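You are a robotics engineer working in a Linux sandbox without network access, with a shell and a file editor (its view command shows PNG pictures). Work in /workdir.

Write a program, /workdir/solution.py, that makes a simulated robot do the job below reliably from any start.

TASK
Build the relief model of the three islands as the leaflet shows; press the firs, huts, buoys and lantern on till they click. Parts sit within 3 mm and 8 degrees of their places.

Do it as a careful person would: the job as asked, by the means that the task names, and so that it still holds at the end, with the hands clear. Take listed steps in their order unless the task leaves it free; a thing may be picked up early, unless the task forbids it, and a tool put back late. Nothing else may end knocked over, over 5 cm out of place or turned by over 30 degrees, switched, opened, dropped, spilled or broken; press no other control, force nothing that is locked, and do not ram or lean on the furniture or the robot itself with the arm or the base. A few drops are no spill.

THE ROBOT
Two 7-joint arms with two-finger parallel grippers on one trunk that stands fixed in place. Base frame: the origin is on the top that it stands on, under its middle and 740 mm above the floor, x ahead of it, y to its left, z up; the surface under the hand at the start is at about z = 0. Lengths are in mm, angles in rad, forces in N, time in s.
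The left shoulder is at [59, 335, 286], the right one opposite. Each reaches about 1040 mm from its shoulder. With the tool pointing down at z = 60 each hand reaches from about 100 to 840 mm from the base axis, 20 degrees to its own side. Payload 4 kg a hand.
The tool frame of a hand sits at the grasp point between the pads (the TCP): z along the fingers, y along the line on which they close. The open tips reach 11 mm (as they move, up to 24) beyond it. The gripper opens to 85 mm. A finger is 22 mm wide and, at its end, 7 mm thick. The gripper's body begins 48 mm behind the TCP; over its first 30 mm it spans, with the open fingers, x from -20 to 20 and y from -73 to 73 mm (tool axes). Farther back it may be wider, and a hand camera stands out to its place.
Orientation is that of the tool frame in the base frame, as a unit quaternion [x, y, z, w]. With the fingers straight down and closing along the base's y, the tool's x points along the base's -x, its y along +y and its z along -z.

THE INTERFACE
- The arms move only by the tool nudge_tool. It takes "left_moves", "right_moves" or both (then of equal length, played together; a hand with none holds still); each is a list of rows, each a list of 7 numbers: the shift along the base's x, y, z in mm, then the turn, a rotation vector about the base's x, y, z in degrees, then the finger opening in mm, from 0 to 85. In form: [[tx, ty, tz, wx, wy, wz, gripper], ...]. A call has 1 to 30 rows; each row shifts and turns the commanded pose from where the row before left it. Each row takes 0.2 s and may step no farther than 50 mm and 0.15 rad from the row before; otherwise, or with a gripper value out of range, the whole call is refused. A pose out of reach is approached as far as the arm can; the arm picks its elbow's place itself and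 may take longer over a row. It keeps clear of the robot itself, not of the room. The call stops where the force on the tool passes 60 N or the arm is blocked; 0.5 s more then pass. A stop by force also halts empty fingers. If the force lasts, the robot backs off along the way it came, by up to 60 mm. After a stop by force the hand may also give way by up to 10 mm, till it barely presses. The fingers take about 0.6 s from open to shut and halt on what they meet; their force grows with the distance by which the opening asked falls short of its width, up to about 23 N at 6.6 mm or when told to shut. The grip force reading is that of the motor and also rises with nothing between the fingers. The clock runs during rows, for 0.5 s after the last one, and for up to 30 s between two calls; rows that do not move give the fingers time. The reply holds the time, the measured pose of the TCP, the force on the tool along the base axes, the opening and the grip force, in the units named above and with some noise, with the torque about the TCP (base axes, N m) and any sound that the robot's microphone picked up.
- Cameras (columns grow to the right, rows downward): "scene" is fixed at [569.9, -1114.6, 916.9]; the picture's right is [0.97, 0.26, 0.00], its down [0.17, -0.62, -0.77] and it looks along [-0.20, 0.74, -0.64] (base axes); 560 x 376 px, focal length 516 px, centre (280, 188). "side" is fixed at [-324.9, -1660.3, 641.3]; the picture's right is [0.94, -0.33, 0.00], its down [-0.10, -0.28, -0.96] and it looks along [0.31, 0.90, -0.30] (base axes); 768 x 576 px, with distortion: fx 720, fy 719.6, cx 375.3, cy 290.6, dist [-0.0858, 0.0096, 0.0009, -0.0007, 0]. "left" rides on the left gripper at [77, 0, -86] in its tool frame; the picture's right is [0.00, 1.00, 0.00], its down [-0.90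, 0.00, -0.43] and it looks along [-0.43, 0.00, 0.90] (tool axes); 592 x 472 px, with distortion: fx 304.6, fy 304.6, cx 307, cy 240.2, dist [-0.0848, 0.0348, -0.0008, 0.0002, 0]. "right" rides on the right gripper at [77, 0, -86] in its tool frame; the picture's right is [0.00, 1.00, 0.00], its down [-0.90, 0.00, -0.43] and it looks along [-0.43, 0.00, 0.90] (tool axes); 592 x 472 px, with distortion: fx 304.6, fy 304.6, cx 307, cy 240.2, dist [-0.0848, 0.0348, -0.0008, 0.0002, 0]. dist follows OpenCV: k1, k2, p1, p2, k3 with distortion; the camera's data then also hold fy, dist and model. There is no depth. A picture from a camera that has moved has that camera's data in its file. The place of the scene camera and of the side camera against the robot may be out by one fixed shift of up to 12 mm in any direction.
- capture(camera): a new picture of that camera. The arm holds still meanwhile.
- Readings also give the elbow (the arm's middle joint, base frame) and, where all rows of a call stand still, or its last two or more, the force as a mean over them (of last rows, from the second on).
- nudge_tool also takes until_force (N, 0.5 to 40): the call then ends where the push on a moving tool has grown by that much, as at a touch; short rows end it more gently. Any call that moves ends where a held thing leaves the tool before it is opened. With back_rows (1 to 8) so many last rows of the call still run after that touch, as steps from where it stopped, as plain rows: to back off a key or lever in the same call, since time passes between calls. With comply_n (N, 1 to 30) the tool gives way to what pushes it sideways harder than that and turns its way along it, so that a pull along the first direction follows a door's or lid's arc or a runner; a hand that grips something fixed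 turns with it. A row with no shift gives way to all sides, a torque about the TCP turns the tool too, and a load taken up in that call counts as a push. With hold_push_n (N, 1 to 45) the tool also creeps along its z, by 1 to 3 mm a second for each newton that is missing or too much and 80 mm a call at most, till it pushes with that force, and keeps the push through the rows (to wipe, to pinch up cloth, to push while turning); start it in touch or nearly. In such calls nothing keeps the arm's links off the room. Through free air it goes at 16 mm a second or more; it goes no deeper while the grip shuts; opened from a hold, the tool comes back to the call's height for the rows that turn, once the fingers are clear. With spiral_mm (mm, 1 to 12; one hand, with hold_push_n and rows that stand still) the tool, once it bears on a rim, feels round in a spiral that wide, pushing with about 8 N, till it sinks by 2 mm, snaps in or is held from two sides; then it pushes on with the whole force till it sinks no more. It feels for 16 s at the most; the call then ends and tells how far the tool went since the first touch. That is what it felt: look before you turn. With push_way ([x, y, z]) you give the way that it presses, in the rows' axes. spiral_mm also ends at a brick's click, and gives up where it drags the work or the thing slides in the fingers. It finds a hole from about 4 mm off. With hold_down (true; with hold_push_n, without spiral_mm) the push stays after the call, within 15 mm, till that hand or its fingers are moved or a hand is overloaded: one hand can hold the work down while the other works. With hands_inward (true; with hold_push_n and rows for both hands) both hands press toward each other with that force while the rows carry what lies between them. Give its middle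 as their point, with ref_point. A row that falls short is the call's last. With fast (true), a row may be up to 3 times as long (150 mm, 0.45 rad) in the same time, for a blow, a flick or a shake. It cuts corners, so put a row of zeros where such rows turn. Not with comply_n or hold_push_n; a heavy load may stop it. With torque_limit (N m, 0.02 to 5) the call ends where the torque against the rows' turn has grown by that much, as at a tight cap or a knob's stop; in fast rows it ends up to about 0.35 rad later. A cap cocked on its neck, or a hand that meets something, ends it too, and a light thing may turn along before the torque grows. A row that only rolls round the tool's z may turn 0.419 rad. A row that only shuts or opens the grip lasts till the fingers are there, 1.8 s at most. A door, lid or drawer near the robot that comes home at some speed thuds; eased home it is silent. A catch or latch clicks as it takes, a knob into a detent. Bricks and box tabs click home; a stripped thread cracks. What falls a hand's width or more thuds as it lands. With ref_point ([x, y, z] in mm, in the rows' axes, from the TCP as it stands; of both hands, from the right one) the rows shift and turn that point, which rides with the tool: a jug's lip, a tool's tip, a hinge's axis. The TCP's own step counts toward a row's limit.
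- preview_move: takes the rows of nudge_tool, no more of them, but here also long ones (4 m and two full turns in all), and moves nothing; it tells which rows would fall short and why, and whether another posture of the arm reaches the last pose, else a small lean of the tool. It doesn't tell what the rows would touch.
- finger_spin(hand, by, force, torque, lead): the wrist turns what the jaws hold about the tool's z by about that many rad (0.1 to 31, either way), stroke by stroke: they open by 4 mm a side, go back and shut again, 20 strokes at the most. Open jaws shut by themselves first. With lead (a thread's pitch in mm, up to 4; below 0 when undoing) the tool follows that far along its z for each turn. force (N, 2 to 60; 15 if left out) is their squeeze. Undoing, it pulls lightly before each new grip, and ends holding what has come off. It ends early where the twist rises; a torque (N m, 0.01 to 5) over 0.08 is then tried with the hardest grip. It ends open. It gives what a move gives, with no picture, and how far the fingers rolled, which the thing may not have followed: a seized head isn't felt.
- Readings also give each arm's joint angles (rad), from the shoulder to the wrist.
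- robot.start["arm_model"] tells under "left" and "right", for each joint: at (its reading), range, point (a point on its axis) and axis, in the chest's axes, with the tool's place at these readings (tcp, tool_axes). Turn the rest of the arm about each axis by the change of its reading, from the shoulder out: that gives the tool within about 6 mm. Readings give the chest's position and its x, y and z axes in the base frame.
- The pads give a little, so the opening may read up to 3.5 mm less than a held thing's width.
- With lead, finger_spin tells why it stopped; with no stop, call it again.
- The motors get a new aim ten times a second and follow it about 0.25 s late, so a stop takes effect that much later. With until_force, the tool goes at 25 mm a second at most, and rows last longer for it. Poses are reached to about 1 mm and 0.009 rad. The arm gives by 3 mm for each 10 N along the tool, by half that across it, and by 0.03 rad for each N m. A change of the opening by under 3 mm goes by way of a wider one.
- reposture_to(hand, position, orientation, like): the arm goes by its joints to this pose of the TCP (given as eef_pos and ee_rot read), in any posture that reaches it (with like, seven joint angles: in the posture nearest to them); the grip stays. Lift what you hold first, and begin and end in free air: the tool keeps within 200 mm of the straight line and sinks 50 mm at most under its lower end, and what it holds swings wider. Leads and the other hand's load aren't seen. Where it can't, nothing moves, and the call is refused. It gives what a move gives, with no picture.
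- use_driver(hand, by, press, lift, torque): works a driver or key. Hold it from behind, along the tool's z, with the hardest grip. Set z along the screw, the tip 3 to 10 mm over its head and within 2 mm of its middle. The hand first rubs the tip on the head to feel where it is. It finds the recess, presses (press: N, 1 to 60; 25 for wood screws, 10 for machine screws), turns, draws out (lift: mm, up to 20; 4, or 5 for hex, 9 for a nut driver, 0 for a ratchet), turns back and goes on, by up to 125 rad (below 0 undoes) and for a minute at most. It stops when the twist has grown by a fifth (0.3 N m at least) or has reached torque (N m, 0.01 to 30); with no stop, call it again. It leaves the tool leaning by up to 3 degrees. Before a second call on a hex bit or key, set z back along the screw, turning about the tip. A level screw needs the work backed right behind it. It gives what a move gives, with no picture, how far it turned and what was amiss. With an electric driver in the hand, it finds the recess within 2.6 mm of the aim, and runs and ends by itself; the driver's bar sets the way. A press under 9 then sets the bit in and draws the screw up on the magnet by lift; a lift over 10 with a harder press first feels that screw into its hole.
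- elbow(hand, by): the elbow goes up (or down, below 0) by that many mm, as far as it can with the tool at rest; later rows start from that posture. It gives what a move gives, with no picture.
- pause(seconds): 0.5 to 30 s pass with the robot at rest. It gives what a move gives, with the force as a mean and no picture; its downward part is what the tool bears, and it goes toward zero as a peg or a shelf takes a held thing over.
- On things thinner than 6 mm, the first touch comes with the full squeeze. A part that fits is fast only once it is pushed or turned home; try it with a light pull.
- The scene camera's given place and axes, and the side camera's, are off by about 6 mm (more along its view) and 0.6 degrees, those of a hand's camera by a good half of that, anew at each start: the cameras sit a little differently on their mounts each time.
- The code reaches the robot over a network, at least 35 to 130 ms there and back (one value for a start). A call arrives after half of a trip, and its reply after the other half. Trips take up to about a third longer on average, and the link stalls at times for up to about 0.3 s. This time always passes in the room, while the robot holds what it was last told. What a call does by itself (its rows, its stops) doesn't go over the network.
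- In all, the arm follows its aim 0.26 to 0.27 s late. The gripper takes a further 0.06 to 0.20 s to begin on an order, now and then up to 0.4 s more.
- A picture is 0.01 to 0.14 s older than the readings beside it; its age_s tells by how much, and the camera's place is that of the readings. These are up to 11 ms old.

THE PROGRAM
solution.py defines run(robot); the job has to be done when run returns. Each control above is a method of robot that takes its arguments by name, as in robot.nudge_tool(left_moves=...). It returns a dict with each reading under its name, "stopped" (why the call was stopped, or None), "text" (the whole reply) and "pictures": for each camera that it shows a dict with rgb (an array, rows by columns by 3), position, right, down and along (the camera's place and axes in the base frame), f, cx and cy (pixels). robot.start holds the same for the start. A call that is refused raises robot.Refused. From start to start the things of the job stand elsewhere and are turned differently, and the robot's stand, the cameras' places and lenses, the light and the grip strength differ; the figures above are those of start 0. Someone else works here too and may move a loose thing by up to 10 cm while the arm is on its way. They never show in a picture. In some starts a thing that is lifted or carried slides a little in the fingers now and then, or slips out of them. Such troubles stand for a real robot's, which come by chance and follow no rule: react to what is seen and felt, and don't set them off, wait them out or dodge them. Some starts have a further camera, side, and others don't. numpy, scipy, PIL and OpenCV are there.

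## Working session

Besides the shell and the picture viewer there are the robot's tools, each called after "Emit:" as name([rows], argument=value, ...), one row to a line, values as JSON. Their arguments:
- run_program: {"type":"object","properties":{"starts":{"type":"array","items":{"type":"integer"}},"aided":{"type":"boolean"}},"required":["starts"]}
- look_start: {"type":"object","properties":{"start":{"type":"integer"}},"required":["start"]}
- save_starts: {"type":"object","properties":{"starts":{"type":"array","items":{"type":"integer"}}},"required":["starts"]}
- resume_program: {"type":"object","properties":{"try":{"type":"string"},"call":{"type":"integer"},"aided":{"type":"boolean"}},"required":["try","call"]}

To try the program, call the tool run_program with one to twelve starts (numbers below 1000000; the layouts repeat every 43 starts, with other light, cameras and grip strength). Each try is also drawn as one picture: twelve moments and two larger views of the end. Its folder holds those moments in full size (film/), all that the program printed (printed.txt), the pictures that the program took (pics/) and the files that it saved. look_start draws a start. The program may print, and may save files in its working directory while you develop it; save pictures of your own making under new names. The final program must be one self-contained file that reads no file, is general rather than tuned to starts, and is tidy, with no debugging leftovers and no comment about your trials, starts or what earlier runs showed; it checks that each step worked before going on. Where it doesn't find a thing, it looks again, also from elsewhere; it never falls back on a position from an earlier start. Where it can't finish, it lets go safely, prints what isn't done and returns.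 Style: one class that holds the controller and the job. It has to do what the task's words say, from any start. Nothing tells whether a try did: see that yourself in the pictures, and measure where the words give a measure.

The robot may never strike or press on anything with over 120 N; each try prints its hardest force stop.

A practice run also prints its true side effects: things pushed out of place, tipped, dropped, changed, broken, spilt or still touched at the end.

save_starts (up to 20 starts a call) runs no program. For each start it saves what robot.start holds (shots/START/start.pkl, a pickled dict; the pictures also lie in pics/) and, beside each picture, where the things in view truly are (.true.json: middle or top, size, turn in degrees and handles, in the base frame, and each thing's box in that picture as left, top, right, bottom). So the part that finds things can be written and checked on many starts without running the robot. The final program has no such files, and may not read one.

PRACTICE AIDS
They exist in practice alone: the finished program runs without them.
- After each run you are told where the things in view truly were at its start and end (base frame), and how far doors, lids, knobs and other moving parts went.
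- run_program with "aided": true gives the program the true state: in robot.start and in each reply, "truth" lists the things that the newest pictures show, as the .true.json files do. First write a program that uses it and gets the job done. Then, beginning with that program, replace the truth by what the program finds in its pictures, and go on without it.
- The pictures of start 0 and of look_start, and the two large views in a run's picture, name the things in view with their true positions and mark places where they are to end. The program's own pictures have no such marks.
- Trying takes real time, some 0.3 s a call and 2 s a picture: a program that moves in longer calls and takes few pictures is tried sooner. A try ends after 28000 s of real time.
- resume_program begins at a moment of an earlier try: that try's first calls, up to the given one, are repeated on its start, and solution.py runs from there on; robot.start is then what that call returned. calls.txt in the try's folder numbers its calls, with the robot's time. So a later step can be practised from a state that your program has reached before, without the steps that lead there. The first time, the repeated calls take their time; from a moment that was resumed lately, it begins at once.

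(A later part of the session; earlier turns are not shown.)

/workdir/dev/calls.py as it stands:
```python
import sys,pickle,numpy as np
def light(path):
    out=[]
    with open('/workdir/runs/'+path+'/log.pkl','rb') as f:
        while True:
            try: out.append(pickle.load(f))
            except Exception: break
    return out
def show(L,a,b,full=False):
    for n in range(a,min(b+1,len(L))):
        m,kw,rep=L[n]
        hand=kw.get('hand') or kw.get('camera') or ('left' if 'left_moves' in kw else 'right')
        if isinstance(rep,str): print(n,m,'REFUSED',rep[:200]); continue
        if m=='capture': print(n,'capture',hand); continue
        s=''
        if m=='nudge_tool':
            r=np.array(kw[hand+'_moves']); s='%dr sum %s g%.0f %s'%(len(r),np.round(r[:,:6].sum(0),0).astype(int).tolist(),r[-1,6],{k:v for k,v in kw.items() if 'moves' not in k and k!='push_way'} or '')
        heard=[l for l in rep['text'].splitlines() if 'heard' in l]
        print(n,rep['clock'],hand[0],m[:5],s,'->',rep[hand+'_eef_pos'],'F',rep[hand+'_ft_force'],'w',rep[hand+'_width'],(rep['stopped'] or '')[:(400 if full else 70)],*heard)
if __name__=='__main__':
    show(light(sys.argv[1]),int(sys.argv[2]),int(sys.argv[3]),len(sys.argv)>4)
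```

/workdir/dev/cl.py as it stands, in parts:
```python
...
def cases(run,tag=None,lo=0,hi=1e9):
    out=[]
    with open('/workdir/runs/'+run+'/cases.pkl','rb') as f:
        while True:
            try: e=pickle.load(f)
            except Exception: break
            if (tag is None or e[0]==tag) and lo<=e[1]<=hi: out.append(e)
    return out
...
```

```bash
cd /workdir; sed -n 420,760p src/g_builder.py
```

```text
        for match in matches:
            quality = (match.score * min(match.share / 0.7, 1)
                       - np.linalg.norm(match.middle - view.pose[:3, 3]) / 2500)
            if (match.score > least and quality > 0.4 and not self.is_on_board(match.middle)
                    and np.hypot(*match.middle[:2]) > POST_FOOT
                    and table_around(view, match) > 0.4):
                self.note_part(match, quality)
        self.bare |= bare_table(view, covered(view, self.known_things()).hidden > view.hidden)
        self.unknown = None

    def survey(self):
        """Looks over the table around the board."""
        for y, x in ((-320, 140), (-320, 460), (0, 460), (320, 460), (320, 140), (0, 100)):
            view = self.look_at(np.array([x, self.board[1, 3] + y, 0]), 390)
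            if view:
                self.take_stock(view)

    def parts_for(self, step):
        """The surest parts of the step's kind, as many as are needed, and how many are missing."""
        needed = sum(other.kind == step.kind and not other.done for other in self.steps)
        parts = sorted((part for part in self.parts if part.kind == step.kind),
                       key=lambda part: -part.quality)[:needed]
        return parts, needed - len(parts)

    def examine(self, step, spot):
        """Looks at a spot from three sides, and lists the step's part if it lies there anyhow."""
        shape, views = self.shapes[step.kind], []
        first = heading_of(self.tool(self.working))
        for turn, reach in product((0, 120, 240), (190 + shape.size / 3, 280, 340)):
            if len(views) <= turn // 120:
                view = self.look_at(spot, reach, self.calibrated_arms(), first + turn, slant=0.45)
                views += [view] if view else []
        if len(views) < 2:
            return
        match = locate(views, shape, self.known_things(), spot)
        self.debug('examine', spot, match.score, match.share, match.middle, tilt_of(match.pose))
        if match.score > 0.4:
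            astray = tilt_of(match.pose) > 8 or match.middle[2] > shape.middle[2] + 3
            if not astray:
                match.pose = (frame(match.middle * (1, 1, 0), heading_of(match.pose))
                              @ frame(-shape.middle * (1, 1, 0)))
            self.note_part(match, 1.0, astray)

    def search(self, step):
        """Looks for a missing part from ever more places, first where it was last seen."""
        def doubt(sighting):
            return np.linalg.norm(sighting[0] - around) - 400 * min(sighting[1], 0.5)

        around = self.last_seen.get(step.kind, self.board[:3, 3]) * (1, 1, 0)
        spots = lattice((60, 300, 540), self.board[1, 3] + np.arange(-600, 601, 240), 0)
        spots = sorted(spots.reshape(-1, 3), key=lambda spot: np.linalg.norm(spot - around))
        open_table = ndimage.uniform_filter(self.bare.astype(float), 15)
        examined, missing = [], self.parts_for(step)[1]
        for number, spot in enumerate([around] * 3 + spots):
            heading = heading_of(self.tool(self.working)) + (120 if number in (1, 2) else 0)
            view = self.look_at(spot, 320, heading=heading)
            if view is None:
                continue
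            if self.working.calibrated and self.is_on_board(spot):
                self.track_board(view)
            self.take_stock(view, least=0.75)
            for stray, share in sorted(strays(view, self.shapes[step.kind], self.known_things()),
                                       key=doubt):
                if (self.parts_for(step)[1] >= missing and (step.misses or share > 0.2)
                        and at_cell(open_table, stray) > (0.3 if step.misses else 0.6)
                        and all(np.linalg.norm(stray - other) > 35 for other in examined)):
                    examined.append(stray)
                    self.examine(step, stray)
            if self.parts_for(step)[1] < missing:
                return

    # ------------------------------------------------------------ planning

    def reachable(self, arm, tools, rise, room, slack, aslant=False):
        """The numbers of the tool poses that the arm reaches, with its postures backed off."""
        numbers = [number for number, tool in enumerate(tools) if may_reach(arm, tool, 2 * slack)]
        if not numbers:
            return []
        joints, solved = solve_joints(arm, [backed_off(tools[number], by, aslant)
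                                            for by in (0, rise) for number in numbers])
        solved &= self.link_gaps(arm, joints, room) > 5 + slack
        solved &= np.abs(joints[:, 6]) < arm.limits[6, 1] - 0.05 * slack
        return [(numbers[k], joints[len(numbers) + k])
                for k in np.flatnonzero(solved.reshape(2, -1).all(0))]

    def station(self, arm, poses, grasp, room, rise, roll, costs=None, slack=3.0, aslant=False):
        """Of the poses of a part, the one where the arm best holds it with the grasp, or None.

        The hand comes in by rise, from above or else aslant along its fingers. It should roll its
        wrist little from the angle roll, and avoid the poses at which it has had setbacks.
        """
        tools = [pose @ grasp.pose for pose in poses]
        options = []
        for number, joints in self.reachable(arm, tools, rise, room, slack, aslant):
            tool = tools[number]
            cost = 0.25 * abs(joints[6] - roll) + (costs[number] if costs else 0)
            for other in arm.shunned:
                if distance(tool, other) < 40:
                    cost += (2 + 2 * (abs(tool[:3, 1] @ other[:3, 1]) > 0.8)
                             + 2 * (angle_between(tool, other) < 12))
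            options.append(Record(pose=poses[number], tool=tool, joints=joints, cost=cost,
                                  above=backed_off(tool, rise, aslant)))
        best = None
        for option in sorted(options, key=lambda option: option.cost):
            if best and option.cost >= best.cost:
                break
            way = [option.tool] + (between(option.tool, option.above, 20) if aslant else [])
            for spare, cramped in ((16, 0), (9, 1.5)):
                opening = min(grasp.width + spare, WIDE_OPEN)
                hulls = [gripper_hull(round(width)) for width in (opening, grasp.width)]
                gap = min(self.hand_gap(tool, hulls, room, standing=True) for tool in way)
                cost = option.cost + cramped + max(slack + 6 - gap, 0) / 2
                if gap > slack and (best is None or cost < best.cost):
                    best = Record(**{**vars(option), 'cost': cost, 'opening': opening})
        return best

    def take_station(self, arm, part, poses, grasp, room, slack=3.0):
        return self.station(arm, poses, grasp, room, HOVER, self.joints(arm)[6], slack=slack,
                            aslant=by_post(part))

    def seat_station(self, arm, step, grasp, room, roll, slack=3.0):
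        """The station that seats the step's part, with the camera over the board if it can be."""
        seat = self.board @ step.seat
        seats = turned_copies(seat) if self.shapes[step.kind].turned else [seat]
        costs = [distance(pose @ grasp.pose @ CAMERA_IN_TOOL, shifted(self.board, 150 * UP)) / 100
                 for pose in seats]
        return self.station(arm, seats, grasp, room, step.entry + CLEARING, roll, costs, slack)

    def seaters(self, step):
        """The arms and grasps that can seat the step's part, and their stations, the best first."""
        rooms = [(arm, self.room_for(arm, planned=True)) for arm in self.arms
                 if arm.calibrated or arm.reluctance < AWKWARD]
        for grasp, (arm, room) in product(self.grasps[step.kind], rooms):
            station = self.seat_station(arm, step, grasp, room, self.joints(arm)[6])
            if station:
                yield arm, grasp, station

    def free_places(self, step, near):
        """Upright poses on the bare table, with costs; low where a hand can take the part home."""
        shape = self.shapes[step.kind]
        free = self.bare.astype(np.uint8)
        for thing, pose in self.known_things():
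            corners = (apply(pose, thing.vertices) - TABLE[0, 0])[:, :2] / CELL
            cv2.fillConvexPoly(free, cv2.convexHull(corners.round().astype(np.int32)), 0)
        room = ndimage.distance_transform_edt(free)[::3, ::3].ravel() * CELL
        spots = TABLE[::3, ::3].reshape(-1, 3)
        crowding = np.maximum(shape.size / 2 + 50 - room, 0)
        spot_costs = crowding / 12 + np.linalg.norm(spots - near, axis=1) / 200
        spot_costs[(crowding > 42) | (spots[:, 0] < 60)] = np.inf
        poses, costs = [], []
        while len(poses) < 400 and spot_costs.min() < np.inf:
            best = spots[spot_costs.argmin()]
            poses += [frame(best, yaw) @ frame(-shape.middle * (1, 1, 0))
                      for yaw in range(0, 360, 30)]
            costs += [spot_costs.min()] * 12
            spot_costs[np.linalg.norm(spots - best, axis=1) < 65] = np.inf
        handy = np.zeros(len(poses), bool)
        for arm, grasp, _ in islice(self.seaters(step), 6):
            room, tools = self.room_for(arm, planned=True), [pose @ grasp.pose for pose in poses]
            for number, _ in self.reachable(arm, tools, HOVER, room, slack=8):
                hulls = [gripper_hull(round(grasp.width + 9))]
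                handy[number] |= self.hand_gap(tools[number], hulls, room, standing=True) > 8
        if shape.turned:
            handy = handy.reshape(-1, 12).any(1).repeat(12)
        costs = np.array(costs) + 8 * ~handy
        order = np.argsort(costs, kind='stable')
        return [Record(pose=poses[number], cost=costs[number]) for number in order[:180]]

    def free_station(self, arm, shape, grasp, places, room, roll):
        """The best station at which to let the part go on one of the free places, or None."""
        best = None
        for cost, release in sorted(releases(shape, grasp), key=lambda option: option[0]):
            if best and cost + places[0].cost >= best.cost:
                break
            station = self.station(arm, [place.pose @ release for place in places], grasp, room,
                                   CLEARING, roll, [cost + place.cost for place in places], slack=6)
            if station and (best is None or station.cost < best.cost):
                best = station
        return best

    def plan(self, part, grasps, find_station):
        """The best way for one hand to take the part to a station, or None."""
        any_way_round = part.shape.turned and grasps is self.grasps[part.kind]
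        sources = turned_copies(part.pose) if any_way_round else [part.pose]
        best = None
        for arm in sorted(self.arms, key=lambda arm: arm is not self.working):
            room, trials = self.room_for(arm, part, planned=True), 0
            change = 1.2 * (arm is not self.working) if arm.calibrated else arm.reluctance
            for grasp in grasps:
                if best and change + grasp.outlook >= best.cost:
                    break
                take = self.take_station(arm, part, sources, grasp, room)
                put = take and find_station(arm, grasp, room, take.joints[6])
                cost = change + grasp.cost + take.cost + put.cost if put else np.inf
                if put and (best is None or cost < best.cost):
                    best = Record(arm=arm, part=part, grasp=grasp, take=take, put=put, cost=cost)
                trials += bool(put)
                if trials == 8:
                    break
        return best

    def plan_relay(self, step, part):
        """The best way to bring the part to a free place of the table, or None."""
        def release(arm, grasp, *terms):
            return self.free_station(arm, part.shape, grasp, places, *terms)

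        places = self.free_places(step, part.middle)
        plan = not part.astray and self.plan(part, self.grasps[step.kind], release)
        if plan and plan.take.cost < AWKWARD:
            return plan
        return cheapest(plan, self.plan(part, loose_grasps(part.shape, part.pose), release))

    def plan_slide(self, part):
        """The best way to slide the part out into the open, or None."""
        def crowding(pose):
            gaps = things.query(apply(pose, part.shape.skin), distance_upper_bound=40)[0]
            return np.mean(np.sort(np.maximum(35 - gaps, 0))[-len(gaps) // 4:]) / 2

        def slide(arm, grasp, room, roll):
            return self.station(arm, poses, grasp, room, CLEARING, roll, costs)

        things = cKDTree(self.room_for(self.working, part).by_y.T)
        now, poses, costs = crowding(part.pose), [], []
        for way, length in product(ring(circle(1), 0), (20, 35, 50)):
            pose = shifted(part.pose, length * way)
            passed = [crowding(each) for each in between(part.pose, pose, 8)]
            on_table = at_cell(self.bare.view(np.uint8), part.middle + length * way)
            if on_table and max(passed) < now + 1:
                poses.append(pose)
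                costs.append(passed[-1] + length / 50)
        return self.plan(part, list(touches(part.shape, part.pose)), slide)

    def choose(self, step):
        """Plans how to take the next part for the step: one that is astray, else the nearest.

        If no hand can well bring a part straight to its seat, the plan takes it to a free place.
        If the fingers have no room beside it, the plan slides it into the open.
        """
        def seat(arm, *terms):
            return self.seat_station(arm, step, *terms)

        parts = sorted(self.parts_for(step)[0], key=lambda part: (
            not part.astray, distance(part.pose, self.working.aim)))
        for part in parts:
            direct = not part.astray and self.plan(part, self.grasps[step.kind], seat)
            plan = direct
            if not direct or direct.take.cost >= AWKWARD:
                plan = cheapest(direct, self.plan_relay(step, part))
            if plan:
                return Record(**vars(plan), purpose='seat' if plan is direct else 'relay')
            plan = self.plan_slide(part)
            if plan:
                return Record(**vars(plan), purpose='slide')
        self.drop_parts(parts[:1])
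        step.misses += 1
        raise RuntimeError(f'no hand can take the {step.kind}')

    # ------------------------------------------------------------ handling parts

    def confirm(self, part, view):
        """The part as a close view shows it; it may have been moved since it was last seen."""
        match = fit_resting(view, part.shape, part.pose)
        self.debug('confirm', match.score, match.share, match.middle - part.middle, part.quality)
        stayed = part.quality > 0.5 and distance(match.pose, part.pose) < 4
        self.drop_parts([part])
        if match.score > (0.3 if part.astray else 0.42 if stayed else 0.6):
            self.note_part(match, max(part.quality, 0.95), part.astray)
        self.take_stock(view, least=0.7)
        for found in sorted(self.parts, key=lambda found: -found.quality):
            if found.kind == part.kind and distance(found.pose, part.pose) < 20:
                return found
        if is_gone(view, part.shape, part.pose):
            self.working.errand = None
        raise RuntimeError(f'the {part.kind} is not where it was seen')

    def approach(self, step):
        """Brings an open hand over a part for the step; returns the plan, checked from there."""
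        for _ in range(4):
            plan = self.choose(step)
            arm, part, pose = plan.arm, plan.part, plan.take.pose
            arm.errand = plan.take.tool
            if not arm.calibrated:
                self.calibrate(arm)
                continue
            self.work_with(arm)
            self.grip(arm, plan.take.opening)
            self.travel(arm, plan.take.above, plan.take.joints)
            plan.part = found = self.confirm(part, self.look(arm))
            upright = found.shape.turned and not found.astray
            pose = frame(found.pose[:3, 3], heading_of(pose)) if upright else found.pose
            plan.take = self.take_station(arm, found, [pose], plan.grasp,
                                          self.room_for(arm, found), slack=1.5)
            if plan.take and found.astray == part.astray and self.is_near(arm, plan.take.above):
                return plan
        raise RuntimeError(f'the hand did not get over the {step.kind}')

    def is_near(self, arm, pose):
        return distance(pose, arm.aim) < 15 and angle_between(pose, arm.aim) < 20

    def pick(self, plan):
        """Takes the part up, and notes how it sits in the fingers."""
        arm, part, take = plan.arm, plan.part, plan.take
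        self.grip(arm, take.opening)
        across, back = take.tool[:3, 1], (take.above - take.tool)[:3, 3]
        way = unit(back - (back @ across) * across)
        way *= np.ptp(apply(part.pose, part.shape.vertices) @ way).clip(0, 45) + 4
        self.move_to(arm, shifted(take.tool, way))
        if not any(self.advance(arm, (take.tool - arm.aim)[:3, 3], 4)
                   or arm.aim[2, 3] < take.tool[2, 3] + 2.5 for _ in range(2)):
            self.glide(arm, shifted(arm.aim, way), step=8)
            self.drop_parts([part])
            raise RuntimeError(f'the fingers met something beside the {part.kind}')
        self.grip(arm, 0)
        self.drop_parts([part])
        tool, width = self.tool(arm), self.width(arm)
        self.debug('pick', (tool - take.tool)[:3, 3], width - plan.grasp.width)
        if not -5 - 0.15 * width * part.astray < width - plan.grasp.width < 4:
            self.grip(arm, max(take.opening, width + 9))
            self.glide(arm, shifted(arm.aim, way), step=8)
            raise RuntimeError(f'the fingers did not close on the {part.kind}')
        off_centre = (inverse(tool) @ take.tool)[1, 3] * tool[:3, 1]
        arm.load = make_load(part.shape, inverse(tool) @ shifted(take.pose, -off_centre), width)
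        arm.source = take.tool
        if by_post(part):
            self.advance(arm, 0.7 * back, 10)
        self.lift(arm)

    def slide(self, plan):
        """Draws the part along, with the finger tips pressing lightly on its top."""
        arm = plan.arm
        self.grip(arm, NEARLY_SHUT)
        self.move_to(arm, shifted(plan.take.tool, 12 * UP))
        self.drop_parts([plan.part])
        if not self.advance(arm, -18 * UP, 2):
            goal = shifted(arm.aim, (plan.put.tool - plan.take.tool)[:3, 3] * (1, 1, 0))
            self.follow(arm, between(arm.aim, goal, 3), hold_push_n=3, push_way=[0, 0, -1])
            arm.aim = self.tool(arm)
        self.glide(arm, shifted(arm.aim, HOVER * UP), step=15)
        self.grip(arm, WIDE_OPEN)
        self.take_stock(self.look(arm))
```

```bash
cd /workdir; sed -n 760,1064p src/g_builder.py
```

```text
    def pegs_at(self, arm):
        """Points on the pegs that the load is close to, and may hang on."""
        pegs = apply(self.board, self.peg_shape.skin)
        load = apply(arm.aim @ arm.load.pose, arm.load.shape.skin)
        return pegs[cKDTree(load[:, :2]).query(pegs[:, :2])[0] < 12]

    def lift(self, arm):
        """Lifts the load gently off the ground and off any peg, to which it gives way."""
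        pegs = self.pegs_at(arm)
        foot = lowest_point([arm.load.hull], arm.aim)
        top = arm.aim[2, 3] + max(pegs[:, 2].max(initial=0) + 6 - foot, 12)
        for _ in range(10):
            if (self.advance(arm, (top - arm.aim[2, 3]) * UP, 4 if len(pegs) else 10)
                    or arm.aim[2, 3] > top - 2):
                return
            if not len(pegs):
                break
            middle = apply(arm.aim @ arm.load.pose, arm.load.shape.middle)
            self.give_way(arm, pegs[np.linalg.norm(pegs - middle, axis=1).argmin()], UP, (1, 1, 1))
        kind = arm.load.kind
        self.let_go(arm, self.width(arm) + 9, 25 * UP)
        raise RuntimeError(f'the {kind} is caught on something')

    def check_grip(self, arm, view):
        """Finds how the held part sits in the fingers now; it may have slid or tipped in them."""
        shape, pose = arm.load.shape, view.tool @ arm.load.pose
        play = (1, 0.5, 0.25, 1, 0.01, 0.01) if shape.turned else (1, 0.5, 0.08, 0.01, 0.01, 3)
        level = frame(yaw=heading_of(view.tool))[:3, :3]
        match = fit([view], shape, pose, play, (8, 5, 3, 2), level)
        pads = view.tool @ frame((0, 0, finger_tip(arm.load.width) - 4))
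        starts = [match.pose]
        if match.score < 0.7:
            starts += [pads @ twist((x, 0, z, 0, pitch, 0)) @ inverse(pads) @ pose
                       for x in (0, -6, 6) for z in (0, 4) for pitch in (0, -12, 12)]
        slid = best_of(fit([view], shape, start, (2, 0.5, 3, 1, 8, 3), (12, 8, 5, 3, 2),
                           view.tool[:3, :3]) for start in starts)
        # A part slides down but never up; if it seems to, its distance has been misjudged.
        risen = (slid.pose @ inverse(pose) @ pads - pads)[2, 3]
        ray = unit(slid.middle - view.pose[:3, 3])
        slid.pose = shifted(slid.pose, ray * np.clip(risen / max(-ray[2], 0.3), 0, 3))
        self.debug('grip', match.score, (match.pose - pose)[:3, 3] @ view.tool[:3, :3], slid.score, (slid.pose - pose)[:3, 3] @ view.tool[:3, :3], angle_between(slid.pose, match.pose), self.width(arm) - arm.load.width)
        if slid.score > match.score + 0.12:
            match = slid
            self.debug('SLID')
        if match.score < 0.4:
            arm.errand = None
            raise RuntimeError(f'the {shape.kind} sits badly in the fingers')
        arm.load = make_load(shape, inverse(view.tool) @ match.pose, self.width(arm))

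    def held(self, arm):
        """The grasp that the hand has on its load."""
        return Record(pose=inverse(arm.load.pose), width=arm.load.width)

    def line_up(self, arm, step):
        """Brings the held part over its pegs; returns the station that seats it."""
        for looks in range(5):
            station = self.seat_station(arm, step, self.held(arm), self.room_for(arm),
                                        self.joints(arm)[6], slack=0)
            if station is None:
                raise RuntimeError(f'the {step.kind} cannot be put on with this grip')
            arm.errand = station.tool
            if looks and self.is_near(arm, station.above):
                return station
            self.carry(arm, station)
            view = self.look(arm)
            self.check_grip(arm, view)
            if not self.track_board(covered(view, [(arm.load.shape, view.tool @ arm.load.pose)])):
                self.put_down(arm, step)
                self.find_board_again()
                raise RuntimeError('the board is not where it was')
        raise RuntimeError(f'the {step.kind} could not be lined up')

    def give_way(self, arm, pivot, way, axes):
        """Bears lightly along the way, then shifts and turns the load as the pegs push it.

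        It turns about the pivot, and only about those of the base's axes that are marked.
        """
        start = arm.aim
        self.follow(arm, [shifted(start, 2 * way)] * 4)
        force = np.array(self.reading[arm.hand + '_mean force'])
        couple = self.reading[arm.hand + '_moment'] - np.cross(pivot - start[:3, 3], force) / 1000
        turn = np.clip(20 * np.sign(couple) * np.maximum(np.abs(couple) - 0.03, 0), -1.2, 1.2)
        yielding = twist((*np.clip(0.22 * force[:2], -1, 1), 0, *(turn * axes)))
        self.debug('feel', force, couple * 100, axes, self.tool(arm)[:3, 3] - start[:3, 3])
        self.follow(arm, [frame(pivot) @ yielding @ frame(-pivot) @ start] * 2)

    def insert(self, arm, step, seated):
        """Slides the held part down its pegs; returns how far the tool stays above seated."""
        def left():
            return self.tool(arm)[2, 3] - seated[2, 3]

        self.move_to(arm, shifted(seated, (step.entry + 8) * UP))
        self.sounds = ''
        self.advance(arm, -12.5 * UP, 3)
        for number, force in enumerate((4, 4, 5, 5, 5, 6, 6, 6, 7, 8, 9, 10)):
            if left() > step.entry + 2 or number > 1 and left() > step.entry - 1.5:
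                break
            depth = np.clip(step.entry - left(), 0, arm.load.shape.high[2])
            pegs = [x for x, top in step.pegs if top > min(left(), step.entry - 1)]
            pivot = apply(arm.aim @ arm.load.pose, (np.mean(pegs), 0, depth / 2))
            self.give_way(arm, pivot, -UP, (depth > 6, depth > 6, len(pegs) > 1))
            pressing = step.clicks and left() < step.entry - 3
            self.advance(arm, -max(left() + 4, 2) * UP, max(force, 8 * pressing))
            self.debug('low', left(), (self.tool(arm) - seated)[:2, 3], np.array(self.reading[arm.hand + '_ft_force']), self.sounds)
            if left() < 1.5 or 'snap' in self.sounds or number > 1 and left() < 3.5:
                break
        if step.clicks and 'snap' not in self.sounds and left() < 3.5:
            self.push_down(arm, 12)
            self.debug('push', self.tool(arm)[:3, 3] - seated[:3, 3], self.sounds)
        return left()

    def let_go(self, arm, opening, way):
        """Opens the fingers and draws the hand back by way, then up."""
        self.last_seen[arm.load.kind], arm.load = arm.aim[:3, 3], None
        self.grip(arm, opening)
        clear = shifted(arm.aim, way)
        self.follow(arm, between(arm.aim, clear, 4) + between(clear, shifted(clear, 50 * UP), 15))

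    def height_seen(self, view, step):
        """How far above its seat the view shows the step's part; None if it isn't on its pegs."""
        shape = self.shapes[step.kind]
        self.track_board(covered(view, [(shape, self.board @ step.seat)]))
        seat = self.board @ step.seat
        spread = (0.3, 0.3, 4, 0.5, 0.5 if shape.turned else 2, 0.5)
        match = best_of(fit([view], shape, shifted(seat, rise * UP), spread, axes=seat[:3, :3])
                        for rise in np.arange(0, step.entry + 1, 6))
        self.debug('seen', match.score, match.share, (match.pose - seat)[:3, 3])
        height = match.middle[2] - apply(seat, shape.middle)[2]
        return height if match.score > 0.45 and height > -7 else None

    def press_home(self, arm, step, station):
        """Pushes the part down with the finger tips; returns how much too high they felt it."""
        shape = self.shapes[step.kind]
        straddle = max(0.45 * (shape.high[1] - shape.low[1]), 8)
        self.grip(arm, 1.5 if 'boat' in step.kind else straddle)
        start = shape.high[2] + min(step.entry, 20)
        self.move_to(arm, shifted(station.tool, start * UP))
        self.advance(arm, -start * UP, 6)
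        self.push_down(arm, 16)
        felt = lowest_point(self.hulls(arm), arm.aim) - step.seat[2, 3] - shape.high[2]
        self.debug('press', felt, self.sounds)
        self.glide(arm, shifted(arm.aim, 3 * UP))
        self.grip(arm, station.opening)
        self.glide(arm, shifted(station.tool, (step.entry + 65) * UP))
        return felt

    def see_home(self, arm, step, station):
        """Checks that the part sits on its seat, and has clicked if it should; else presses it.

        One view tells a height only roughly, so a click or the touch of a press counts for more.
        """
        felt = np.inf
        for presses in range(4):
            height = self.height_seen(self.look(arm), step)
            if height is None:
                raise RuntimeError(f'the {step.kind} is not on its pegs')
            clicked = self.sounds.rfind('snap') > self.sounds.rfind('pop')
            sure = clicked if step.clicks else felt < 1.5
            if height < 6 and sure or height < 3 and (presses > 1 or not step.clicks):
                step.done = True
                return
            felt = self.press_home(arm, step, station)
        step.stuck = True
        raise RuntimeError(f'the {step.kind} does not go home')

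    def put_on(self, arm, step):
        """Slides the held part onto its pegs and lets go; where it misses, it looks again."""
        for offset in (0, 0, 1.5, -1.5):
            station = self.line_up(arm, step)
            seated = shifted(station.tool, offset * np.cross(station.tool[:3, 1], UP))
            left = self.insert(arm, step, seated)
            if left < step.entry - 4:
                self.let_go(arm, station.opening, (step.entry + 10 - left) * UP)
                return self.see_home(arm, step, station)
            self.lift(arm)
        raise RuntimeError(f'the {step.kind} did not go on its pegs')

    def put_down(self, arm, step):
        """Sets the held part on a free place of the table."""
        shape = arm.load.shape
        places = self.free_places(step, arm.aim[:3, 3])
        station = self.free_station(arm, shape, self.held(arm), places, self.room_for(arm),
                                    self.joints(arm)[6])
        if station is None:
            raise RuntimeError(f'there is no room to put the {shape.kind} down')
        self.debug('put down', station.cost, station.pose[:3, 3], tilt_of(station.pose), 180 - tilt_of(station.tool))
        arm.errand = station.tool
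        self.carry(arm, station)
        self.advance(arm, -(CLEARING + 3) * UP, 3)
        self.glide(arm, shifted(arm.aim, UP))
        self.let_go(arm, station.opening, -25 * unit(station.tool[:3, 2] - UP))
        if tilt_of(station.pose) < 25:
            place = frame(station.pose[:3, 3] * (1, 1, 0), heading_of(station.pose))
            self.note_part(Record(shape=shape, pose=place), 0.5)

    def set_down_here(self, arm):
        """Lowers the load onto whatever is under it, and lets go."""
        self.advance(arm, -(lowest_point([arm.load.hull], arm.aim) + 3) * UP, 3)
        self.let_go(arm, self.width(arm) + 9, 25 * UP)

    def free_hand(self, step):
        """Gets the hand empty and clear of things, as it may not be after a setback."""
        arm = self.working
        if arm.load:
            self.lift(arm)
            if not any(self.succeeds(self.put_down, arm, step) or not arm.load for _ in range(3)):
                self.set_down_here(arm)
        if self.hand_gap(arm.aim, self.hulls(arm), self.room_for(arm)) < 35 or not arm.opening:
            self.grip(arm, arm.opening or self.width(arm) + 9)
            self.advance(arm, max(85 - lowest_point(self.hulls(arm), arm.aim), 10) * UP, 10)

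    def finish_on_pegs(self, step):
        """Sees the step's part home if it has landed on its pegs; tells whether it has."""
        seat = self.board @ step.seat
        for part in [] if step.stuck else self.parts_for(step)[0]:
            offset = inverse(seat) @ part.pose
            askew = tilt_of(offset) if part.shape.turned else angle_between(seat, part.pose)
            if np.linalg.norm(offset[:2, 3]) < 4 and offset[2, 3] < step.entry - 1 and askew < 12:
                step.stuck = True
                self.drop_parts([part])
                for arm, _, station in self.seaters(step):
                    if not arm.calibrated:
                        self.calibrate(arm)
                    self.work_with(arm)
                    self.grip(arm, station.opening)
                    self.travel(arm, shifted(station.tool, (step.entry + 65) * UP), station.joints)
                    self.sounds = ''
                    self.see_home(arm, step, station)
                    break
                return True
        return False

    # ------------------------------------------------------------ the job

    def attempt(self, step, in_doubt):
        """Brings a part to its seat, or at least to a better place."""
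        self.free_hand(step)
        if in_doubt:
            self.find_board_again()
        if self.parts_for(step)[1]:
            self.search(step)
        if not self.parts_for(step)[0]:
            step.misses += 1
            raise RuntimeError(f'the {step.kind} was not found')
        if not self.finish_on_pegs(step):
            plan = self.approach(step)
            self.debug('plan', plan.arm.hand, plan.purpose, plan.cost, plan.grasp.pose[:3, 3], 180 - tilt_of(plan.take.tool), 180 - tilt_of(plan.grasp.pose), plan.part.middle, plan.part.quality)
            if plan.purpose == 'slide':
                return self.slide(plan)
            self.pick(plan)
            step.stuck = False
            if plan.purpose == 'seat':
                self.put_on(plan.arm, step)
            else:
                self.put_down(plan.arm, step)

    def succeeds(self, action, *terms):
        """Tells whether the action went without a setback; after one, the arms vary their ways."""
        for arm in self.arms:
            arm.errand = None
        try:
            action(*terms)
        except self.setbacks as setback:
            print(f'Setback: {setback}.', self.reading['clock'], self.robot.n)
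            for arm in self.arms:
                arm.shunned += [] if arm.errand is None else [arm.errand]
            return False
        return True

    def get_ready(self):
        """Finds the board, calibrates a camera on it and looks for the parts."""
        self.locate_board()
        arms = sorted(self.arms, key=lambda arm: np.linalg.norm(arm.base - self.board[:3, 3]))
        if not any(self.succeeds(self.calibrate, arm) for arm in arms):
            raise RuntimeError('the board does not show clearly')
        self.survey()

    def do_step(self, step):
        for arm in self.arms:
            arm.shunned = []
        for number in range(ATTEMPTS):
            if step.done or step.misses > 2:
                break
            self.succeeds(self.attempt, step, number % 5 == 4)
        self.succeeds(self.free_hand, step)

    def debug(self, *items):
        print('   ', *(f'{item:.2f}' if isinstance(item, float) else np.round(item, 1) if isinstance(item, np.ndarray) else item for item in items), file=self.robot.trace)

    def build(self):
        """Takes the steps in order; one that would cover an unfinished step is left out."""
        if any(self.succeeds(self.get_ready) for _ in range(2)):
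            for number, step in enumerate(self.steps):
                self.debug('STEP', step.kind, self.reading['clock'], self.robot.n)
                if all(other.done for other in self.steps[:number] if other.site == step.site):
                    self.do_step(step)
        for arm in self.arms:
            self.succeeds(self.park, arm)
        left = [step.kind for step in self.steps if not step.done]
        print(f'Not done: {", ".join(left)}.' if left else 'The model is built.')


def run(robot):
    ReliefBuilder(robot).build()
```

```bash
cd /workdir; awk '/STEP oval sand/,/STEP round sand/' runs/026_start210/trace.txt | cut -c1-130; echo; awk '/STEP oval sand/,/STEP round sand/' runs/026_start205/trace.txt | cut -c1-130
```

```text
    STEP oval sand 107.80 42
    confirm 0.89 1.00 [-0.4  0.2 -0. ] 0.73
    plan right seat 5.82 [-6.8  0.5 22.8] 0.00 0.00 [503.1  33.2   5.5] 0.95
    pick [-0.1 -0.3  0.3] -0.76
    INJECT [273.5 -48.3  94.1]
Setback: the oval sand left the fingers. 135.4 53
    board 0.71 0.47 [ 0.1 -0.5] 0.03
    examine [305.3 -42.5  18. ] 0.84 1.00 [296.1 -41.3  39. ] 45.03
    confirm 0.83 1.00 [ 0.   0.2 -0. ] 1.00
    plan right relay 14.99 [38.1 -8.8 20.2] 0.00 45.03 [296.2 -41.1  39. ] 1.00
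Setback: the fingers met something beside the oval sand. 181.4 71
    board 0.75 0.59 [0.1 0.2] 0.00
    examine [306.9 -40.4  18. ] 0.83 1.00 [296.1 -40.7  39.1] 44.75
    confirm 0.86 1.00 [-0.1 -0.3 -0. ] 1.00
    plan left relay 14.98 [38.  -7.6 19.1] 0.00 44.75 [296.1 -41.   39.1] 1.00
Setback: the fingers met something beside the oval sand. 282.6 100
    board 0.74 0.60 [-0.6 -0.2] -0.00
    examine [306.  -38.5  18. ] 0.72 1.00 [295.1 -38.7  40.6] 45.68
    confirm 0.73 1.00 [-0.6  0.5 -0. ] 1.00
    plan left relay 19.06 [39.  -2.4 19.4] 15.00 31.75 [294.4 -38.2  40.6] 1.00
Setback: the fingers met something beside the oval sand. 329.1 116
    board 0.75 0.66 [0.1 1. ] -0.00
    board 0.75 0.69 [ 0.2 -0.4] 0.02
    examine [303.5 -25.4  18. ] 0.70 1.00 [295.1 -37.7  40.8] 46.27
    confirm 0.72 0.87 [ 0.3 -0.6 -0. ] 1.00
    plan right relay 20.50 [38.1 -8.1 19.1] 0.00 46.27 [295.5 -38.3  40.8] 1.00
Setback: the fingers met something beside the oval sand. 394.3 139
    board 0.74 0.57 [ 0.3 -0.3] 0.02
    examine [303.6 -25.   18. ] 0.82 1.00 [294.2 -37.9  39.8] 47.19
    confirm 0.84 1.00 [ 0.  -0.1 -0. ] 1.00
    plan right relay 23.92 [39.1 -3.8 20.8] 15.00 33.19 [294.2 -38.   39.8] 1.00
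Setback: the fingers met something beside the oval sand. 437.6 155
    board 0.76 0.60 [0.2 0. ] 0.04
    examine [305.9 -30.2  18. ] 0.83 1.00 [292.7 -38.   40.1] 49.18
    confirm 0.86 0.86 [-0.5  1.2 -0. ] 1.00
    plan left relay 24.59 [38.1 -9.1 18.9] 0.00 49.18 [292.1 -36.9  40.1] 1.00
Setback: the fingers met something beside the oval sand. 504.4 177
    board 0.76 0.57 [-0.   0.2] -0.10
    examine [303.   -8.8  18. ] 0.70 1.00 [291.6 -37.2  42. ] 52.62
    confirm 0.78 1.00 [-0.6 -1.1 -0. ] 1.00
    plan left relay 27.61 [39. -4. 19.] 15.00 38.55 [290.9 -38.3  42. ] 1.00
Setback: the fingers met something beside the oval sand. 553.3 193
    board 0.78 0.59 [ 0.1 -0.4] 0.01
    examine [304.3 -22.3  18. ] 0.74 1.00 [289.8 -35.9  43.2] 55.46
    confirm 0.57 1.00 [ 1.4 -0.7 -0. ] 1.00
    plan right relay 28.83 [39.8  0.  20.8] 30.00 27.92 [291.3 -36.6  43.2] 1.00
    pick [ 0.9 -0.3  0.2] -7.41
    put down 2.51 [ 104.8 -124.2    6.8] 10.00 18.08
    board 0.93 0.66 [-0.6  0.3] 0.30
    confirm 0.23 1.00 [ 0.4 -6.3  0. ] 0.50
    confirm 0.89 1.00 [ 0.1 -0.1 -0. ] 0.82
    plan right seat 4.35 [-15.8   0.5  25.3] 15.00 15.00 [ 113.9 -134.1    5.5] 0.95
    pick [-0.2 -0.3 -0.3] -1.60
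Setback: the oval sand left the fingers. 658.0 233
    confirm 0.84 1.00 [-0.   0.1 -0. ] 0.85
    plan right seat 6.52 [-5.4  0.5 24. ] 7.00 7.00 [153.9 -98.4   5.5] 0.95
    pick [-0.  -0.  -0.2] -0.56
    grip 0.85 [-0.4 -0.   0. ] 0.88 [-0.5 -0.   0.2] 0.38 0.00
    board 0.89 0.20 [-0.3  0.3] -0.05
    feel [-0.4  0.7  0. ] [-2.5  0.1 -1.7] (np.False_, np.False_, True) [ 0.3  0.1 -1.6]
    low 0.05 [-0.2  0.3] [0.2 1.8 1.1] 
    board 0.91 0.29 [ 0.2 -0.3] -0.03
    seen 0.89 1.00 [-0.5  0.2 -1.2]
    STEP round sand 702.30 255

    STEP oval sand 103.20 40
    confirm 0.88 1.00 [ 0.5  0.7 -0. ] 0.71
    plan left seat 5.68 [-0.7  0.8 22.8] 0.00 0.00 [483.9 239.8   5.5] 0.95
    pick [ 0.4  0.2 -0.3] -0.31
    INJECT [301.6 154.4 108.9]
Setback: the oval sand left the fingers. 130.1 50
    board 0.70 0.46 [ 0.3 -0.2] -0.01
    examine [317.7 170.4  18. ] 0.68 1.00 [308.1 171.2  39.3] 137.08
    confirm 0.82 1.00 [ 0.2 -0.2  0. ] 1.00
    plan left relay 21.59 [37.6  8.6 -9.8] 0.00 137.08 [308.3 171.   39.3] 1.00
Setback: the fingers met something beside the oval sand. 192.8 68
    board 0.76 0.67 [-0.3  0.1] 0.02
    examine [316.8 172.5  18. ] 0.68 1.00 [305.9 171.3  39.9] 134.10
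    confirm 0.66 1.00 [-0.2 -0.4 -0. ] 1.00
    plan right relay 20.17 [-36.8  13.7  -7.7] 15.00 119.44 [305.7 170.9  39.9] 1.00
Setback: the fingers met something beside the oval sand. 301.2 96
    board 0.77 0.66 [ 0.1 -0.1] -0.02
    examine [315.7 170.7  18. ] 0.72 1.00 [304.7 170.6  39.9] 131.71
    confirm 0.67 0.87 [-0.6 -0.2 -0. ] 1.00
    plan right relay 20.69 [17.2 19.1  5.3] 35.00 97.42 [304.1 170.5  39.9] 1.00
    pick [2.2 1.5 3. ] -4.05
    put down 6.15 [ 221.9 -298.7   19.5] 40.00 57.29
    board 0.91 0.68 [-0.1  0.2] 0.05
    confirm 0.86 1.00 [-0.4 -0.  -0. ] 0.72
    plan left seat 3.40 [-6.8  0.5 22.8] 0.00 0.00 [ 223.4 -294.9    5.5] 0.95
    pick [ 0.3 -0.2  0.3] -0.66
    grip 0.81 [-0.3  0.1 -0. ] 0.80 [-0.4  0.1  0. ] 0.09 0.00
    board 0.84 0.23 [0.3 0. ] -0.14
    feel [-0.3 -0.  -0.4] [ 3.8 -0.6 -1.8] (np.False_, np.False_, True) [-0.3 -0.2 -1.5]
    low -0.06 [-0.6  0.2] [-0.6  1.   0.3] 
    board 0.85 0.39 [-0.4 -0.2] -0.17
    seen 0.85 1.00 [-0.4 -0.2 -1. ]
    STEP round sand 443.20 149
```

```bash
cd /workdir/dev; python3 calls.py 026_start210 53 118 | cut -c1-170; cat pics.py; cat cl.py
```

```text
53 135.4 r nudge 2r sum [0, 0, 0, 0, 0, 0] g0  -> [274.7, -49.1, 94.4] F [-0.1, -0.3, -0.3] w 0.2 
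54 136.7 r nudge 2r sum [0, 0, 0, 0, 0, 0] g9  -> [274.7, -49.1, 94.4] F [-0.5, -0.2, -0.7] w 10.1 
55 139.1 r nudge 9r sum [0, 0, 15, 0, 0, 0] g9 {'until_force': 10} -> [273.1, -48.3, 109.9] F [-0.4, 0.4, -0.2] w 10.1 
56 140.8 r nudge 2r sum [0, 0, 0, 0, 0, 0] g85  -> [273.0, -48.3, 109.5] F [0.8, 0.4, -0.3] w 84.7 
57 142.8 r repos  -> [273.7, -34.7, 227.9] F [0.3, -0.7, -0.3] w 84.7 
58 capture right
59 145.0 r repos  -> [305.2, -61.2, 142.3] F [-0.2, 0.4, 0.0] w 84.7 
60 capture right
61 151.9 r repos  -> [321.1, -33.1, 142.6] F [-0.4, -0.3, 0.2] w 84.7 
62 capture right
63 158.8 r repos  -> [289.7, -33.1, 142.4] F [-1.2, -0.3, 0.0] w 84.7 
64 capture right
65 170.4 r nudge 2r sum [0, 0, 0, 0, 0, 0] g56  -> [289.6, -33.1, 142.3] F [-0.7, -0.3, 0.6] w 56.7 
66 172.2 r repos  -> [299.2, -79.5, 132.4] F [0.2, -0.3, -0.4] w 56.7 
67 capture right
68 173.6 r repos  -> [299.1, -79.4, 106.4] F [-0.7, 0.7, 0.0] w 56.7 
69 177.6 r nudge 17r sum [0, 0, -49, 0, 0, 0] g56 {'until_force': 4} -> [299.8, -78.7, 62.5] F [-0.5, -0.5, -0.6] w 56.7 stopped in row 17 (right hand): the force on the 
70 179.3 r nudge 9r sum [-1, 0, -5, 0, 0, 0] g56 {'until_force': 4} -> [299.5, -79.0, 62.3] F [-0.6, -0.3, 1.6] w 56.7 stopped in row 6 (right hand): the force on the too
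71 181.4 r nudge 7r sum [0, 0, 49, 0, 0, 0] g56  -> [299.0, -79.7, 111.4] F [-0.5, -0.1, -0.7] w 56.7 
72 182.8 r nudge 2r sum [0, 0, 0, 0, 0, 0] g85  -> [299.2, -79.7, 111.4] F [-0.9, 0.5, 0.3] w 84.9 
73 184.9 r repos  -> [308.4, -48.0, 228.2] F [-0.4, 0.0, -1.0] w 84.9 
74 capture right
75 186.9 r repos  -> [291.0, -30.9, 143.1] F [0.2, 0.6, -0.2] w 84.9 
76 capture right
77 199.7 r repos  -> [306.6, -58.5, 142.7] F [-0.2, 0.1, -0.5] w 84.9 
78 capture right
79 206.6 r repos  -> [322.4, -31.8, 142.9] F [-0.1, 0.1, -0.4] w 84.9 
80 capture right
81 222.4 r repos  -> [422.7, -467.5, 240.1] F [0.1, 0.4, 0.2] w 84.9 
82 226.2 r repos  -> [60.6, -681.9, 338.5] F [0.8, 0.9, -0.2] w 84.9 
83 228.7 l repos  -> [292.0, 628.7, 334.1] F [0.9, -0.3, 1.1] w 84.9 
84 231.3 l repos  -> [451.0, 431.6, 327.9] F [-0.9, -1.2, 0.0] w 84.9 
85 233.8 l repos  -> [487.3, 150.2, 306.9] F [-1.0, -0.1, -0.4] w 84.9 
86 236.3 l repos  -> [317.5, -120.7, 276.5] F [-1.0, 0.8, -0.3] w 84.9 
87 capture left
88 242.0 l repos  -> [303.3, -128.5, 198.2] F [0.0, -0.2, -0.5] w 84.9 
89 capture left
90 255.1 l repos  -> [325.8, -129.6, 237.0] F [-0.9, -0.9, 0.7] w 84.9 
91 capture left
92 259.0 l repos  -> [342.5, -116.0, 179.0] F [0.6, 0.5, 0.8] w 84.9 
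93 capture left
94 270.6 l nudge 2r sum [0, 0, 0, 0, 0, 0] g56  -> [342.6, -116.0, 179.1] F [-0.5, -0.2, -0.1] w 56.5 
95 273.8 l repos  -> [297.3, -78.7, 131.4] F [-0.1, 0.1, 0.0] w 56.5 
96 capture left
97 275.1 l repos  -> [296.9, -79.2, 105.0] F [0.0, 0.0, 0.6] w 56.5 
98 279.1 l nudge 17r sum [0, 0, -49, 0, 0, 0] g56 {'until_force': 4} -> [298.1, -79.0, 62.2] F [0.1, 0.3, 1.6] w 56.5 stopped in row 17 (left hand): the force on the tool
99 280.5 l nudge 9r sum [-1, 0, -6, 0, 0, 0] g56 {'until_force': 4} -> [297.7, -79.1, 62.2] F [2.3, -1.4, 0.2] w 56.5 stopped in row 4 (left hand): the force on the tool 
100 282.6 l nudge 7r sum [0, 0, 49, 0, 0, 0] g56  -> [297.7, -79.4, 112.7] F [0.1, 0.1, 0.0] w 56.5 
101 284.0 l nudge 2r sum [0, 0, 0, 0, 0, 0] g85  -> [297.7, -79.4, 113.0] F [0.5, -0.3, 0.7] w 85.3 
102 285.8 l repos  -> [308.0, -47.9, 227.5] F [1.6, 0.5, 0.0] w 85.3 
103 capture left
104 288.0 l repos  -> [290.1, -29.2, 142.5] F [-0.3, -0.4, -0.1] w 85.3 
105 capture left
106 294.9 l repos  -> [305.9, -57.4, 142.3] F [0.1, 0.0, 0.9] w 85.3 
107 capture left
108 301.7 l repos  -> [321.5, -29.8, 142.9] F [0.5, 0.5, -0.6] w 85.3 
109 capture left
110 316.4 l nudge 2r sum [0, 0, 0, 0, 0, 0] g57  -> [322.4, -29.3, 142.9] F [-1.2, 0.7, 0.6] w 56.9 
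111 319.8 l repos  -> [299.7, -77.6, 129.5] F [0.0, 0.1, -0.6] w 56.9 
112 capture left
113 321.6 l repos  -> [299.6, -77.4, 103.3] F [0.4, -0.2, 0.3] w 56.9 
114 325.5 l nudge 17r sum [0, 0, -49, 0, 0, 0] g57 {'until_force': 4} -> [300.3, -77.7, 60.8] F [1.0, 0.1, 0.2] w 56.9 stopped in row 17 (left hand): the force on the too
115 327.1 l nudge 9r sum [-1, 0, -6, 0, 0, 0] g57 {'until_force': 4} -> [300.0, -77.4, 60.7] F [-0.1, 0.3, 1.8] w 57.6 stopped in row 5 (left hand): the force on the tool
116 329.1 l nudge 7r sum [0, 0, 49, 0, 0, 0] g57  -> [299.0, -77.4, 108.5] F [0.1, -0.1, 0.8] w 57.0 
117 330.6 l nudge 2r sum [0, 0, 0, 0, 0, 0] g85  -> [299.0, -77.4, 108.1] F [-0.2, 0.1, -0.5] w 85.1 
118 332.9 l repos  -> [317.0, -124.4, 286.7] F [0.2, 0.1, -0.9] w 85.1 
import sys,cv2,numpy as np
from calls import light
def get(L,n):
    rep=L[n][2]; p=next(iter(rep['pictures'].values())); return cv2.imdecode(p['rgb'],1)
if __name__=='__main__':
    L=light(sys.argv[1]); ims=[]
    for a in sys.argv[2:]:
        lo,_,hi=a.partition('-')
        for n in range(int(lo),int(hi or lo)+1):
            if L[n][0]=='capture':
                im=get(L,n)[...,::-1].copy(); cv2.putText(im,str(n),(5,25),0,.8,(255,255,255),2); ims.append(im)
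    cols=2 if len(ims)<=4 else 3 if len(ims)<=9 else 4
    while len(ims)%cols: ims.append(ims[0]*0)
    g=np.vstack([np.hstack(ims[i:i+cols]) for i in range(0,len(ims),cols)])
    if g.shape[1]>1500: g=cv2.resize(g,None,fx=1500/g.shape[1],fy=1500/g.shape[1],interpolation=cv2.INTER_AREA)
    cv2.imwrite('/workdir/view/a.png',g)
"""case loader: cases(run, tag) -> list of (tag,call,bytes); open_case(run,entry) -> (builder, record)"""
from vt import *
import sol,io,functools
from calls import light
SH={k:make_part(k) for k in dict.fromkeys(s[0] for s in STEPS)}; BS,PS=make_board()
@functools.lru_cache(None)
def GR(): return {k:make_grasps(s) for k,s in SH.items()}
@functools.lru_cache(2)
def LOG(run): return light(run)
def cases(run,tag=None,lo=0,hi=1e9):
    out=[]
    with open('/workdir/runs/'+run+'/cases.pkl','rb') as f:
        while True:
            try: e=pickle.load(f)
            except Exception: break
            if (tag is None or e[0]==tag) and lo<=e[1]<=hi: out.append(e)
    return out
def open_case(run,e,images=True):
    class U(pickle.Unpickler):
        def persistent_load(s,p):
            if p[0]=='shape': return SH.get(p[1],BS)
            v=Record(**p[1])
            if images:
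                rep=LOG(run)[v.n][2]; pic=rep['pictures'][v.hand]
                rgb=cv2.imdecode(pic['rgb'],1) if pic['rgb'].ndim<3 else pic['rgb']
                v.image=(rgb*v.gain).astype(np.float32); v.hidden=np.zeros(v.image.shape[:2],np.uint8); hide_fingers(v,v.tool,v.width)
            return v
    d=U(io.BytesIO(e[2])).load()
    b=sol.ReliefBuilder.__new__(sol.ReliefBuilder); vars(b).update(d.pop('state')); b.debug=lambda *a:None
    b.shapes=SH; b.board_shape,b.peg_shape=BS,PS; b.setbacks=(RuntimeError,); b.grasps=GR(); b.unknown=None
    b.bare=np.unpackbits(b.bare)[:TABLE[...,0].size].reshape(TABLE.shape[:2]).astype(bool)
    old=b.steps; b.steps=[make_step(*s) for s in STEPS]
    for s,o in zip(b.steps,old): s.done=o.done
    return b,Record(**d)
def cropv(v,pt,r,out=250):
    c=project(v,np.array(pt,float)); size=r*v.focal[0]/np.linalg.norm(v.pose[:3,3]-pt); z=out/2/size
    A=np.array([[z,0,-(c[0]-size)*z],[0,z,-(c[1]-size)*z]])
    return cv2.warpAffine(np.clip(v.image,0,255).astype(np.uint8),A,(out,out),flags=cv2.INTER_CUBIC)
```

```bash
cd /workdir/dev; python3 pics.py 026_start210 60-67; python3 - <<'P'
from cl import *
for e in cases('026_start210',None,60,120): print(e[0],e[1])
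P
sed -n 1,110p ../src/e_arm.py
```

```text
locate 64
choose 64
confirm 67
stock 67
stock 74
locate 80
choose 80
stock 93
stock 93
stock 93
stock 93
choose 93
confirm 96
stock 96
stock 103
locate 109
choose 109
confirm 112
stock 112

# ---------------------------------------------------------------- arm and gripper

PAD_HALF = 11.0
CARRY_POSTURE = np.array([0, 0.1, 0, 1.65, 0, 1.39, 0])
DOWNWARD = np.diag([-1.0, 1.0, -1.0])
CAMERA_IN_TOOL = frame((76.64, 0, -86.2), turn=spin((0, -0.4437, 0)) @ spin((0, 0, np.pi / 2)))


def finger_tip(width):
    """How far the finger tips reach beyond the TCP at this opening."""
    return np.sqrt(57.15 ** 2 - (width / 2 - 5.4) ** 2) - 32.6


def slab(low, high, profile):
    return np.array([(x, y, z) for x in (low, high) for y, z in profile], float)


def gripper_solids(width):
    """The corners of convex solids that make up the half of the hand with y above 0."""
    half, tip = width / 2, finger_tip(width)
    swing = 0.588 - np.arcsin((half - 5.4) / 57.15)
    knuckle_y, knuckle_z = 30.6 + 31.8 * np.cos(swing), -83.1 + 31.8 * np.sin(swing)
    return [
        slab(-PAD_HALF, PAD_HALF, [(half, tip), (half + 7, tip), (half + 15, tip - 30),
                                   (half + 22, tip - 42), (half, tip - 42)]),
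        slab(-19, 19, [(half + 2, tip - 39), (half + 12, tip - 39), (half + 30, tip - 46),
                       (knuckle_y + 7, knuckle_z + 2), (knuckle_y + 4, knuckle_z - 9), (8, -80)]),
        slab(-20, 20, [(0, -50), (30, -50), (45, -90), (0, -90)]),
        slab(-55, 40, [(0, -78), (25, -78), (42, -95), (42, -300), (0, -300)]),
        slab(40, 99, [(0, -77), (17, -77), (17, -125), (0, -125)]),
        slab(20, 77, [(0, -128), (48, -128), (48, -165), (0, -165)]),
    ]


def make_hull(solids):
    """The corners and the bounding planes of convex solids and their mirror images in y."""
    planes = [np.unique(ConvexHull(corners).equations.round(4), axis=0) for corners in solids]
    count, corners = max(map(len, planes)), np.vstack(solids)
    return Record(planes=np.array([np.resize(rows, (count, 4)) for rows in planes], np.float32),
                  corners=np.vstack([corners, corners * (1, -1, 1)]))


@lru_cache(maxsize=None)
def gripper_hull(width, skip=0):
    """The hull of the hand at a whole number of mm of opening, without its first solids."""
    return make_hull(gripper_solids(width)[skip:])


def make_load(shape, pose, width):
    """A part that sits at this pose in the tool's frame."""
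    corners = apply(pose, shape.vertices)
    return Record(kind=shape.kind, shape=shape, pose=pose, width=width,
                  hull=make_hull([np.vstack([corners, corners * (1, -1, 1)])]))


def gap_to(hull, pose, points, most=40.0):
    """The least distance from the points to the hull at the pose, if it is under most."""
    local = apply(inverse(pose), points)
    local = local[((local > hull.corners.min(0) - most)
                   & (local < hull.corners.max(0) + most)).all(1)]
    local = np.c_[local, np.ones(len(local))].T.astype(np.float32)
    local[1] = np.abs(local[1])
    return float((hull.planes @ local).max(1).min(initial=most))


def lowest_point(hulls, pose):
    return min((hull.corners @ pose[2, :3]).min() for hull in hulls) + pose[2, 3]


def make_arm(model, chest):
    axes = unit(np.array(model['axis'], float))
    cross = np.array([np.cross(np.eye(3), axis) for axis in axes])
    turn = Rotation.from_matrix(np.array(model['tool_axes']).T).as_matrix()
    points, tcp = np.array(model['point']) + chest, np.array(model['tcp']) + chest
    margins = [(0.1, -0.1)] * 3 + [(0.2, -0.03)] + [(0.1, -0.1)] * 3
    return Record(zero=np.array(model['at']), limits=np.array(model['range']) + margins, axes=axes,
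                  cross=cross, points=points, tool=frame(tcp, turn=turn),
                  base=points[0] * (1, 1, 0), shoulder=np.array([*points[0, :2], points[1, 2]]),
                  lengths=np.linalg.norm(np.diff([*points[1::2], tcp], axis=0), axis=1))


def forward(arm, joints):
    """For rows of joint angles: the tool's pose, and a point and the axis of each joint."""
    turns = np.atleast_2d(joints) - arm.zero
    pose = np.tile(np.eye(4), (len(turns), 1, 1))
    points, axes = [], []
    for point, axis, cross, angle in zip(arm.points, arm.axes, arm.cross, turns.T):
        points.append(pose[:, :3, :3] @ point + pose[:, :3, 3])
        axes.append(pose[:, :3, :3] @ axis)
        link = np.tile(np.eye(4), (len(turns), 1, 1))
        link[:, :3, :3] += (np.sin(angle)[:, None, None] * cross
                            + (1 - np.cos(angle))[:, None, None] * (cross @ cross))
        link[:, :3, 3] = point - link[:, :3, :3] @ point
        pose = pose @ link
    return pose @ arm.tool, np.stack(points, 1), np.stack(axes, 1)


def tool_at(arm, posture):
    return forward(arm, posture)[0][0]


def may_reach(arm, pose, slack):
    """Whether the wrist, for this pose of the tool, is neither too near nor too far."""
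    upper, fore, hand = arm.lengths
    far, near = np.sqrt(upper ** 2 + fore ** 2 + 2 * upper * fore * np.cos(arm.limits[3]))
    span = np.linalg.norm(pose[:3, 3] - hand * pose[:3, 2] - arm.shoulder)
    return near + slack < span < far - slack / 2
```

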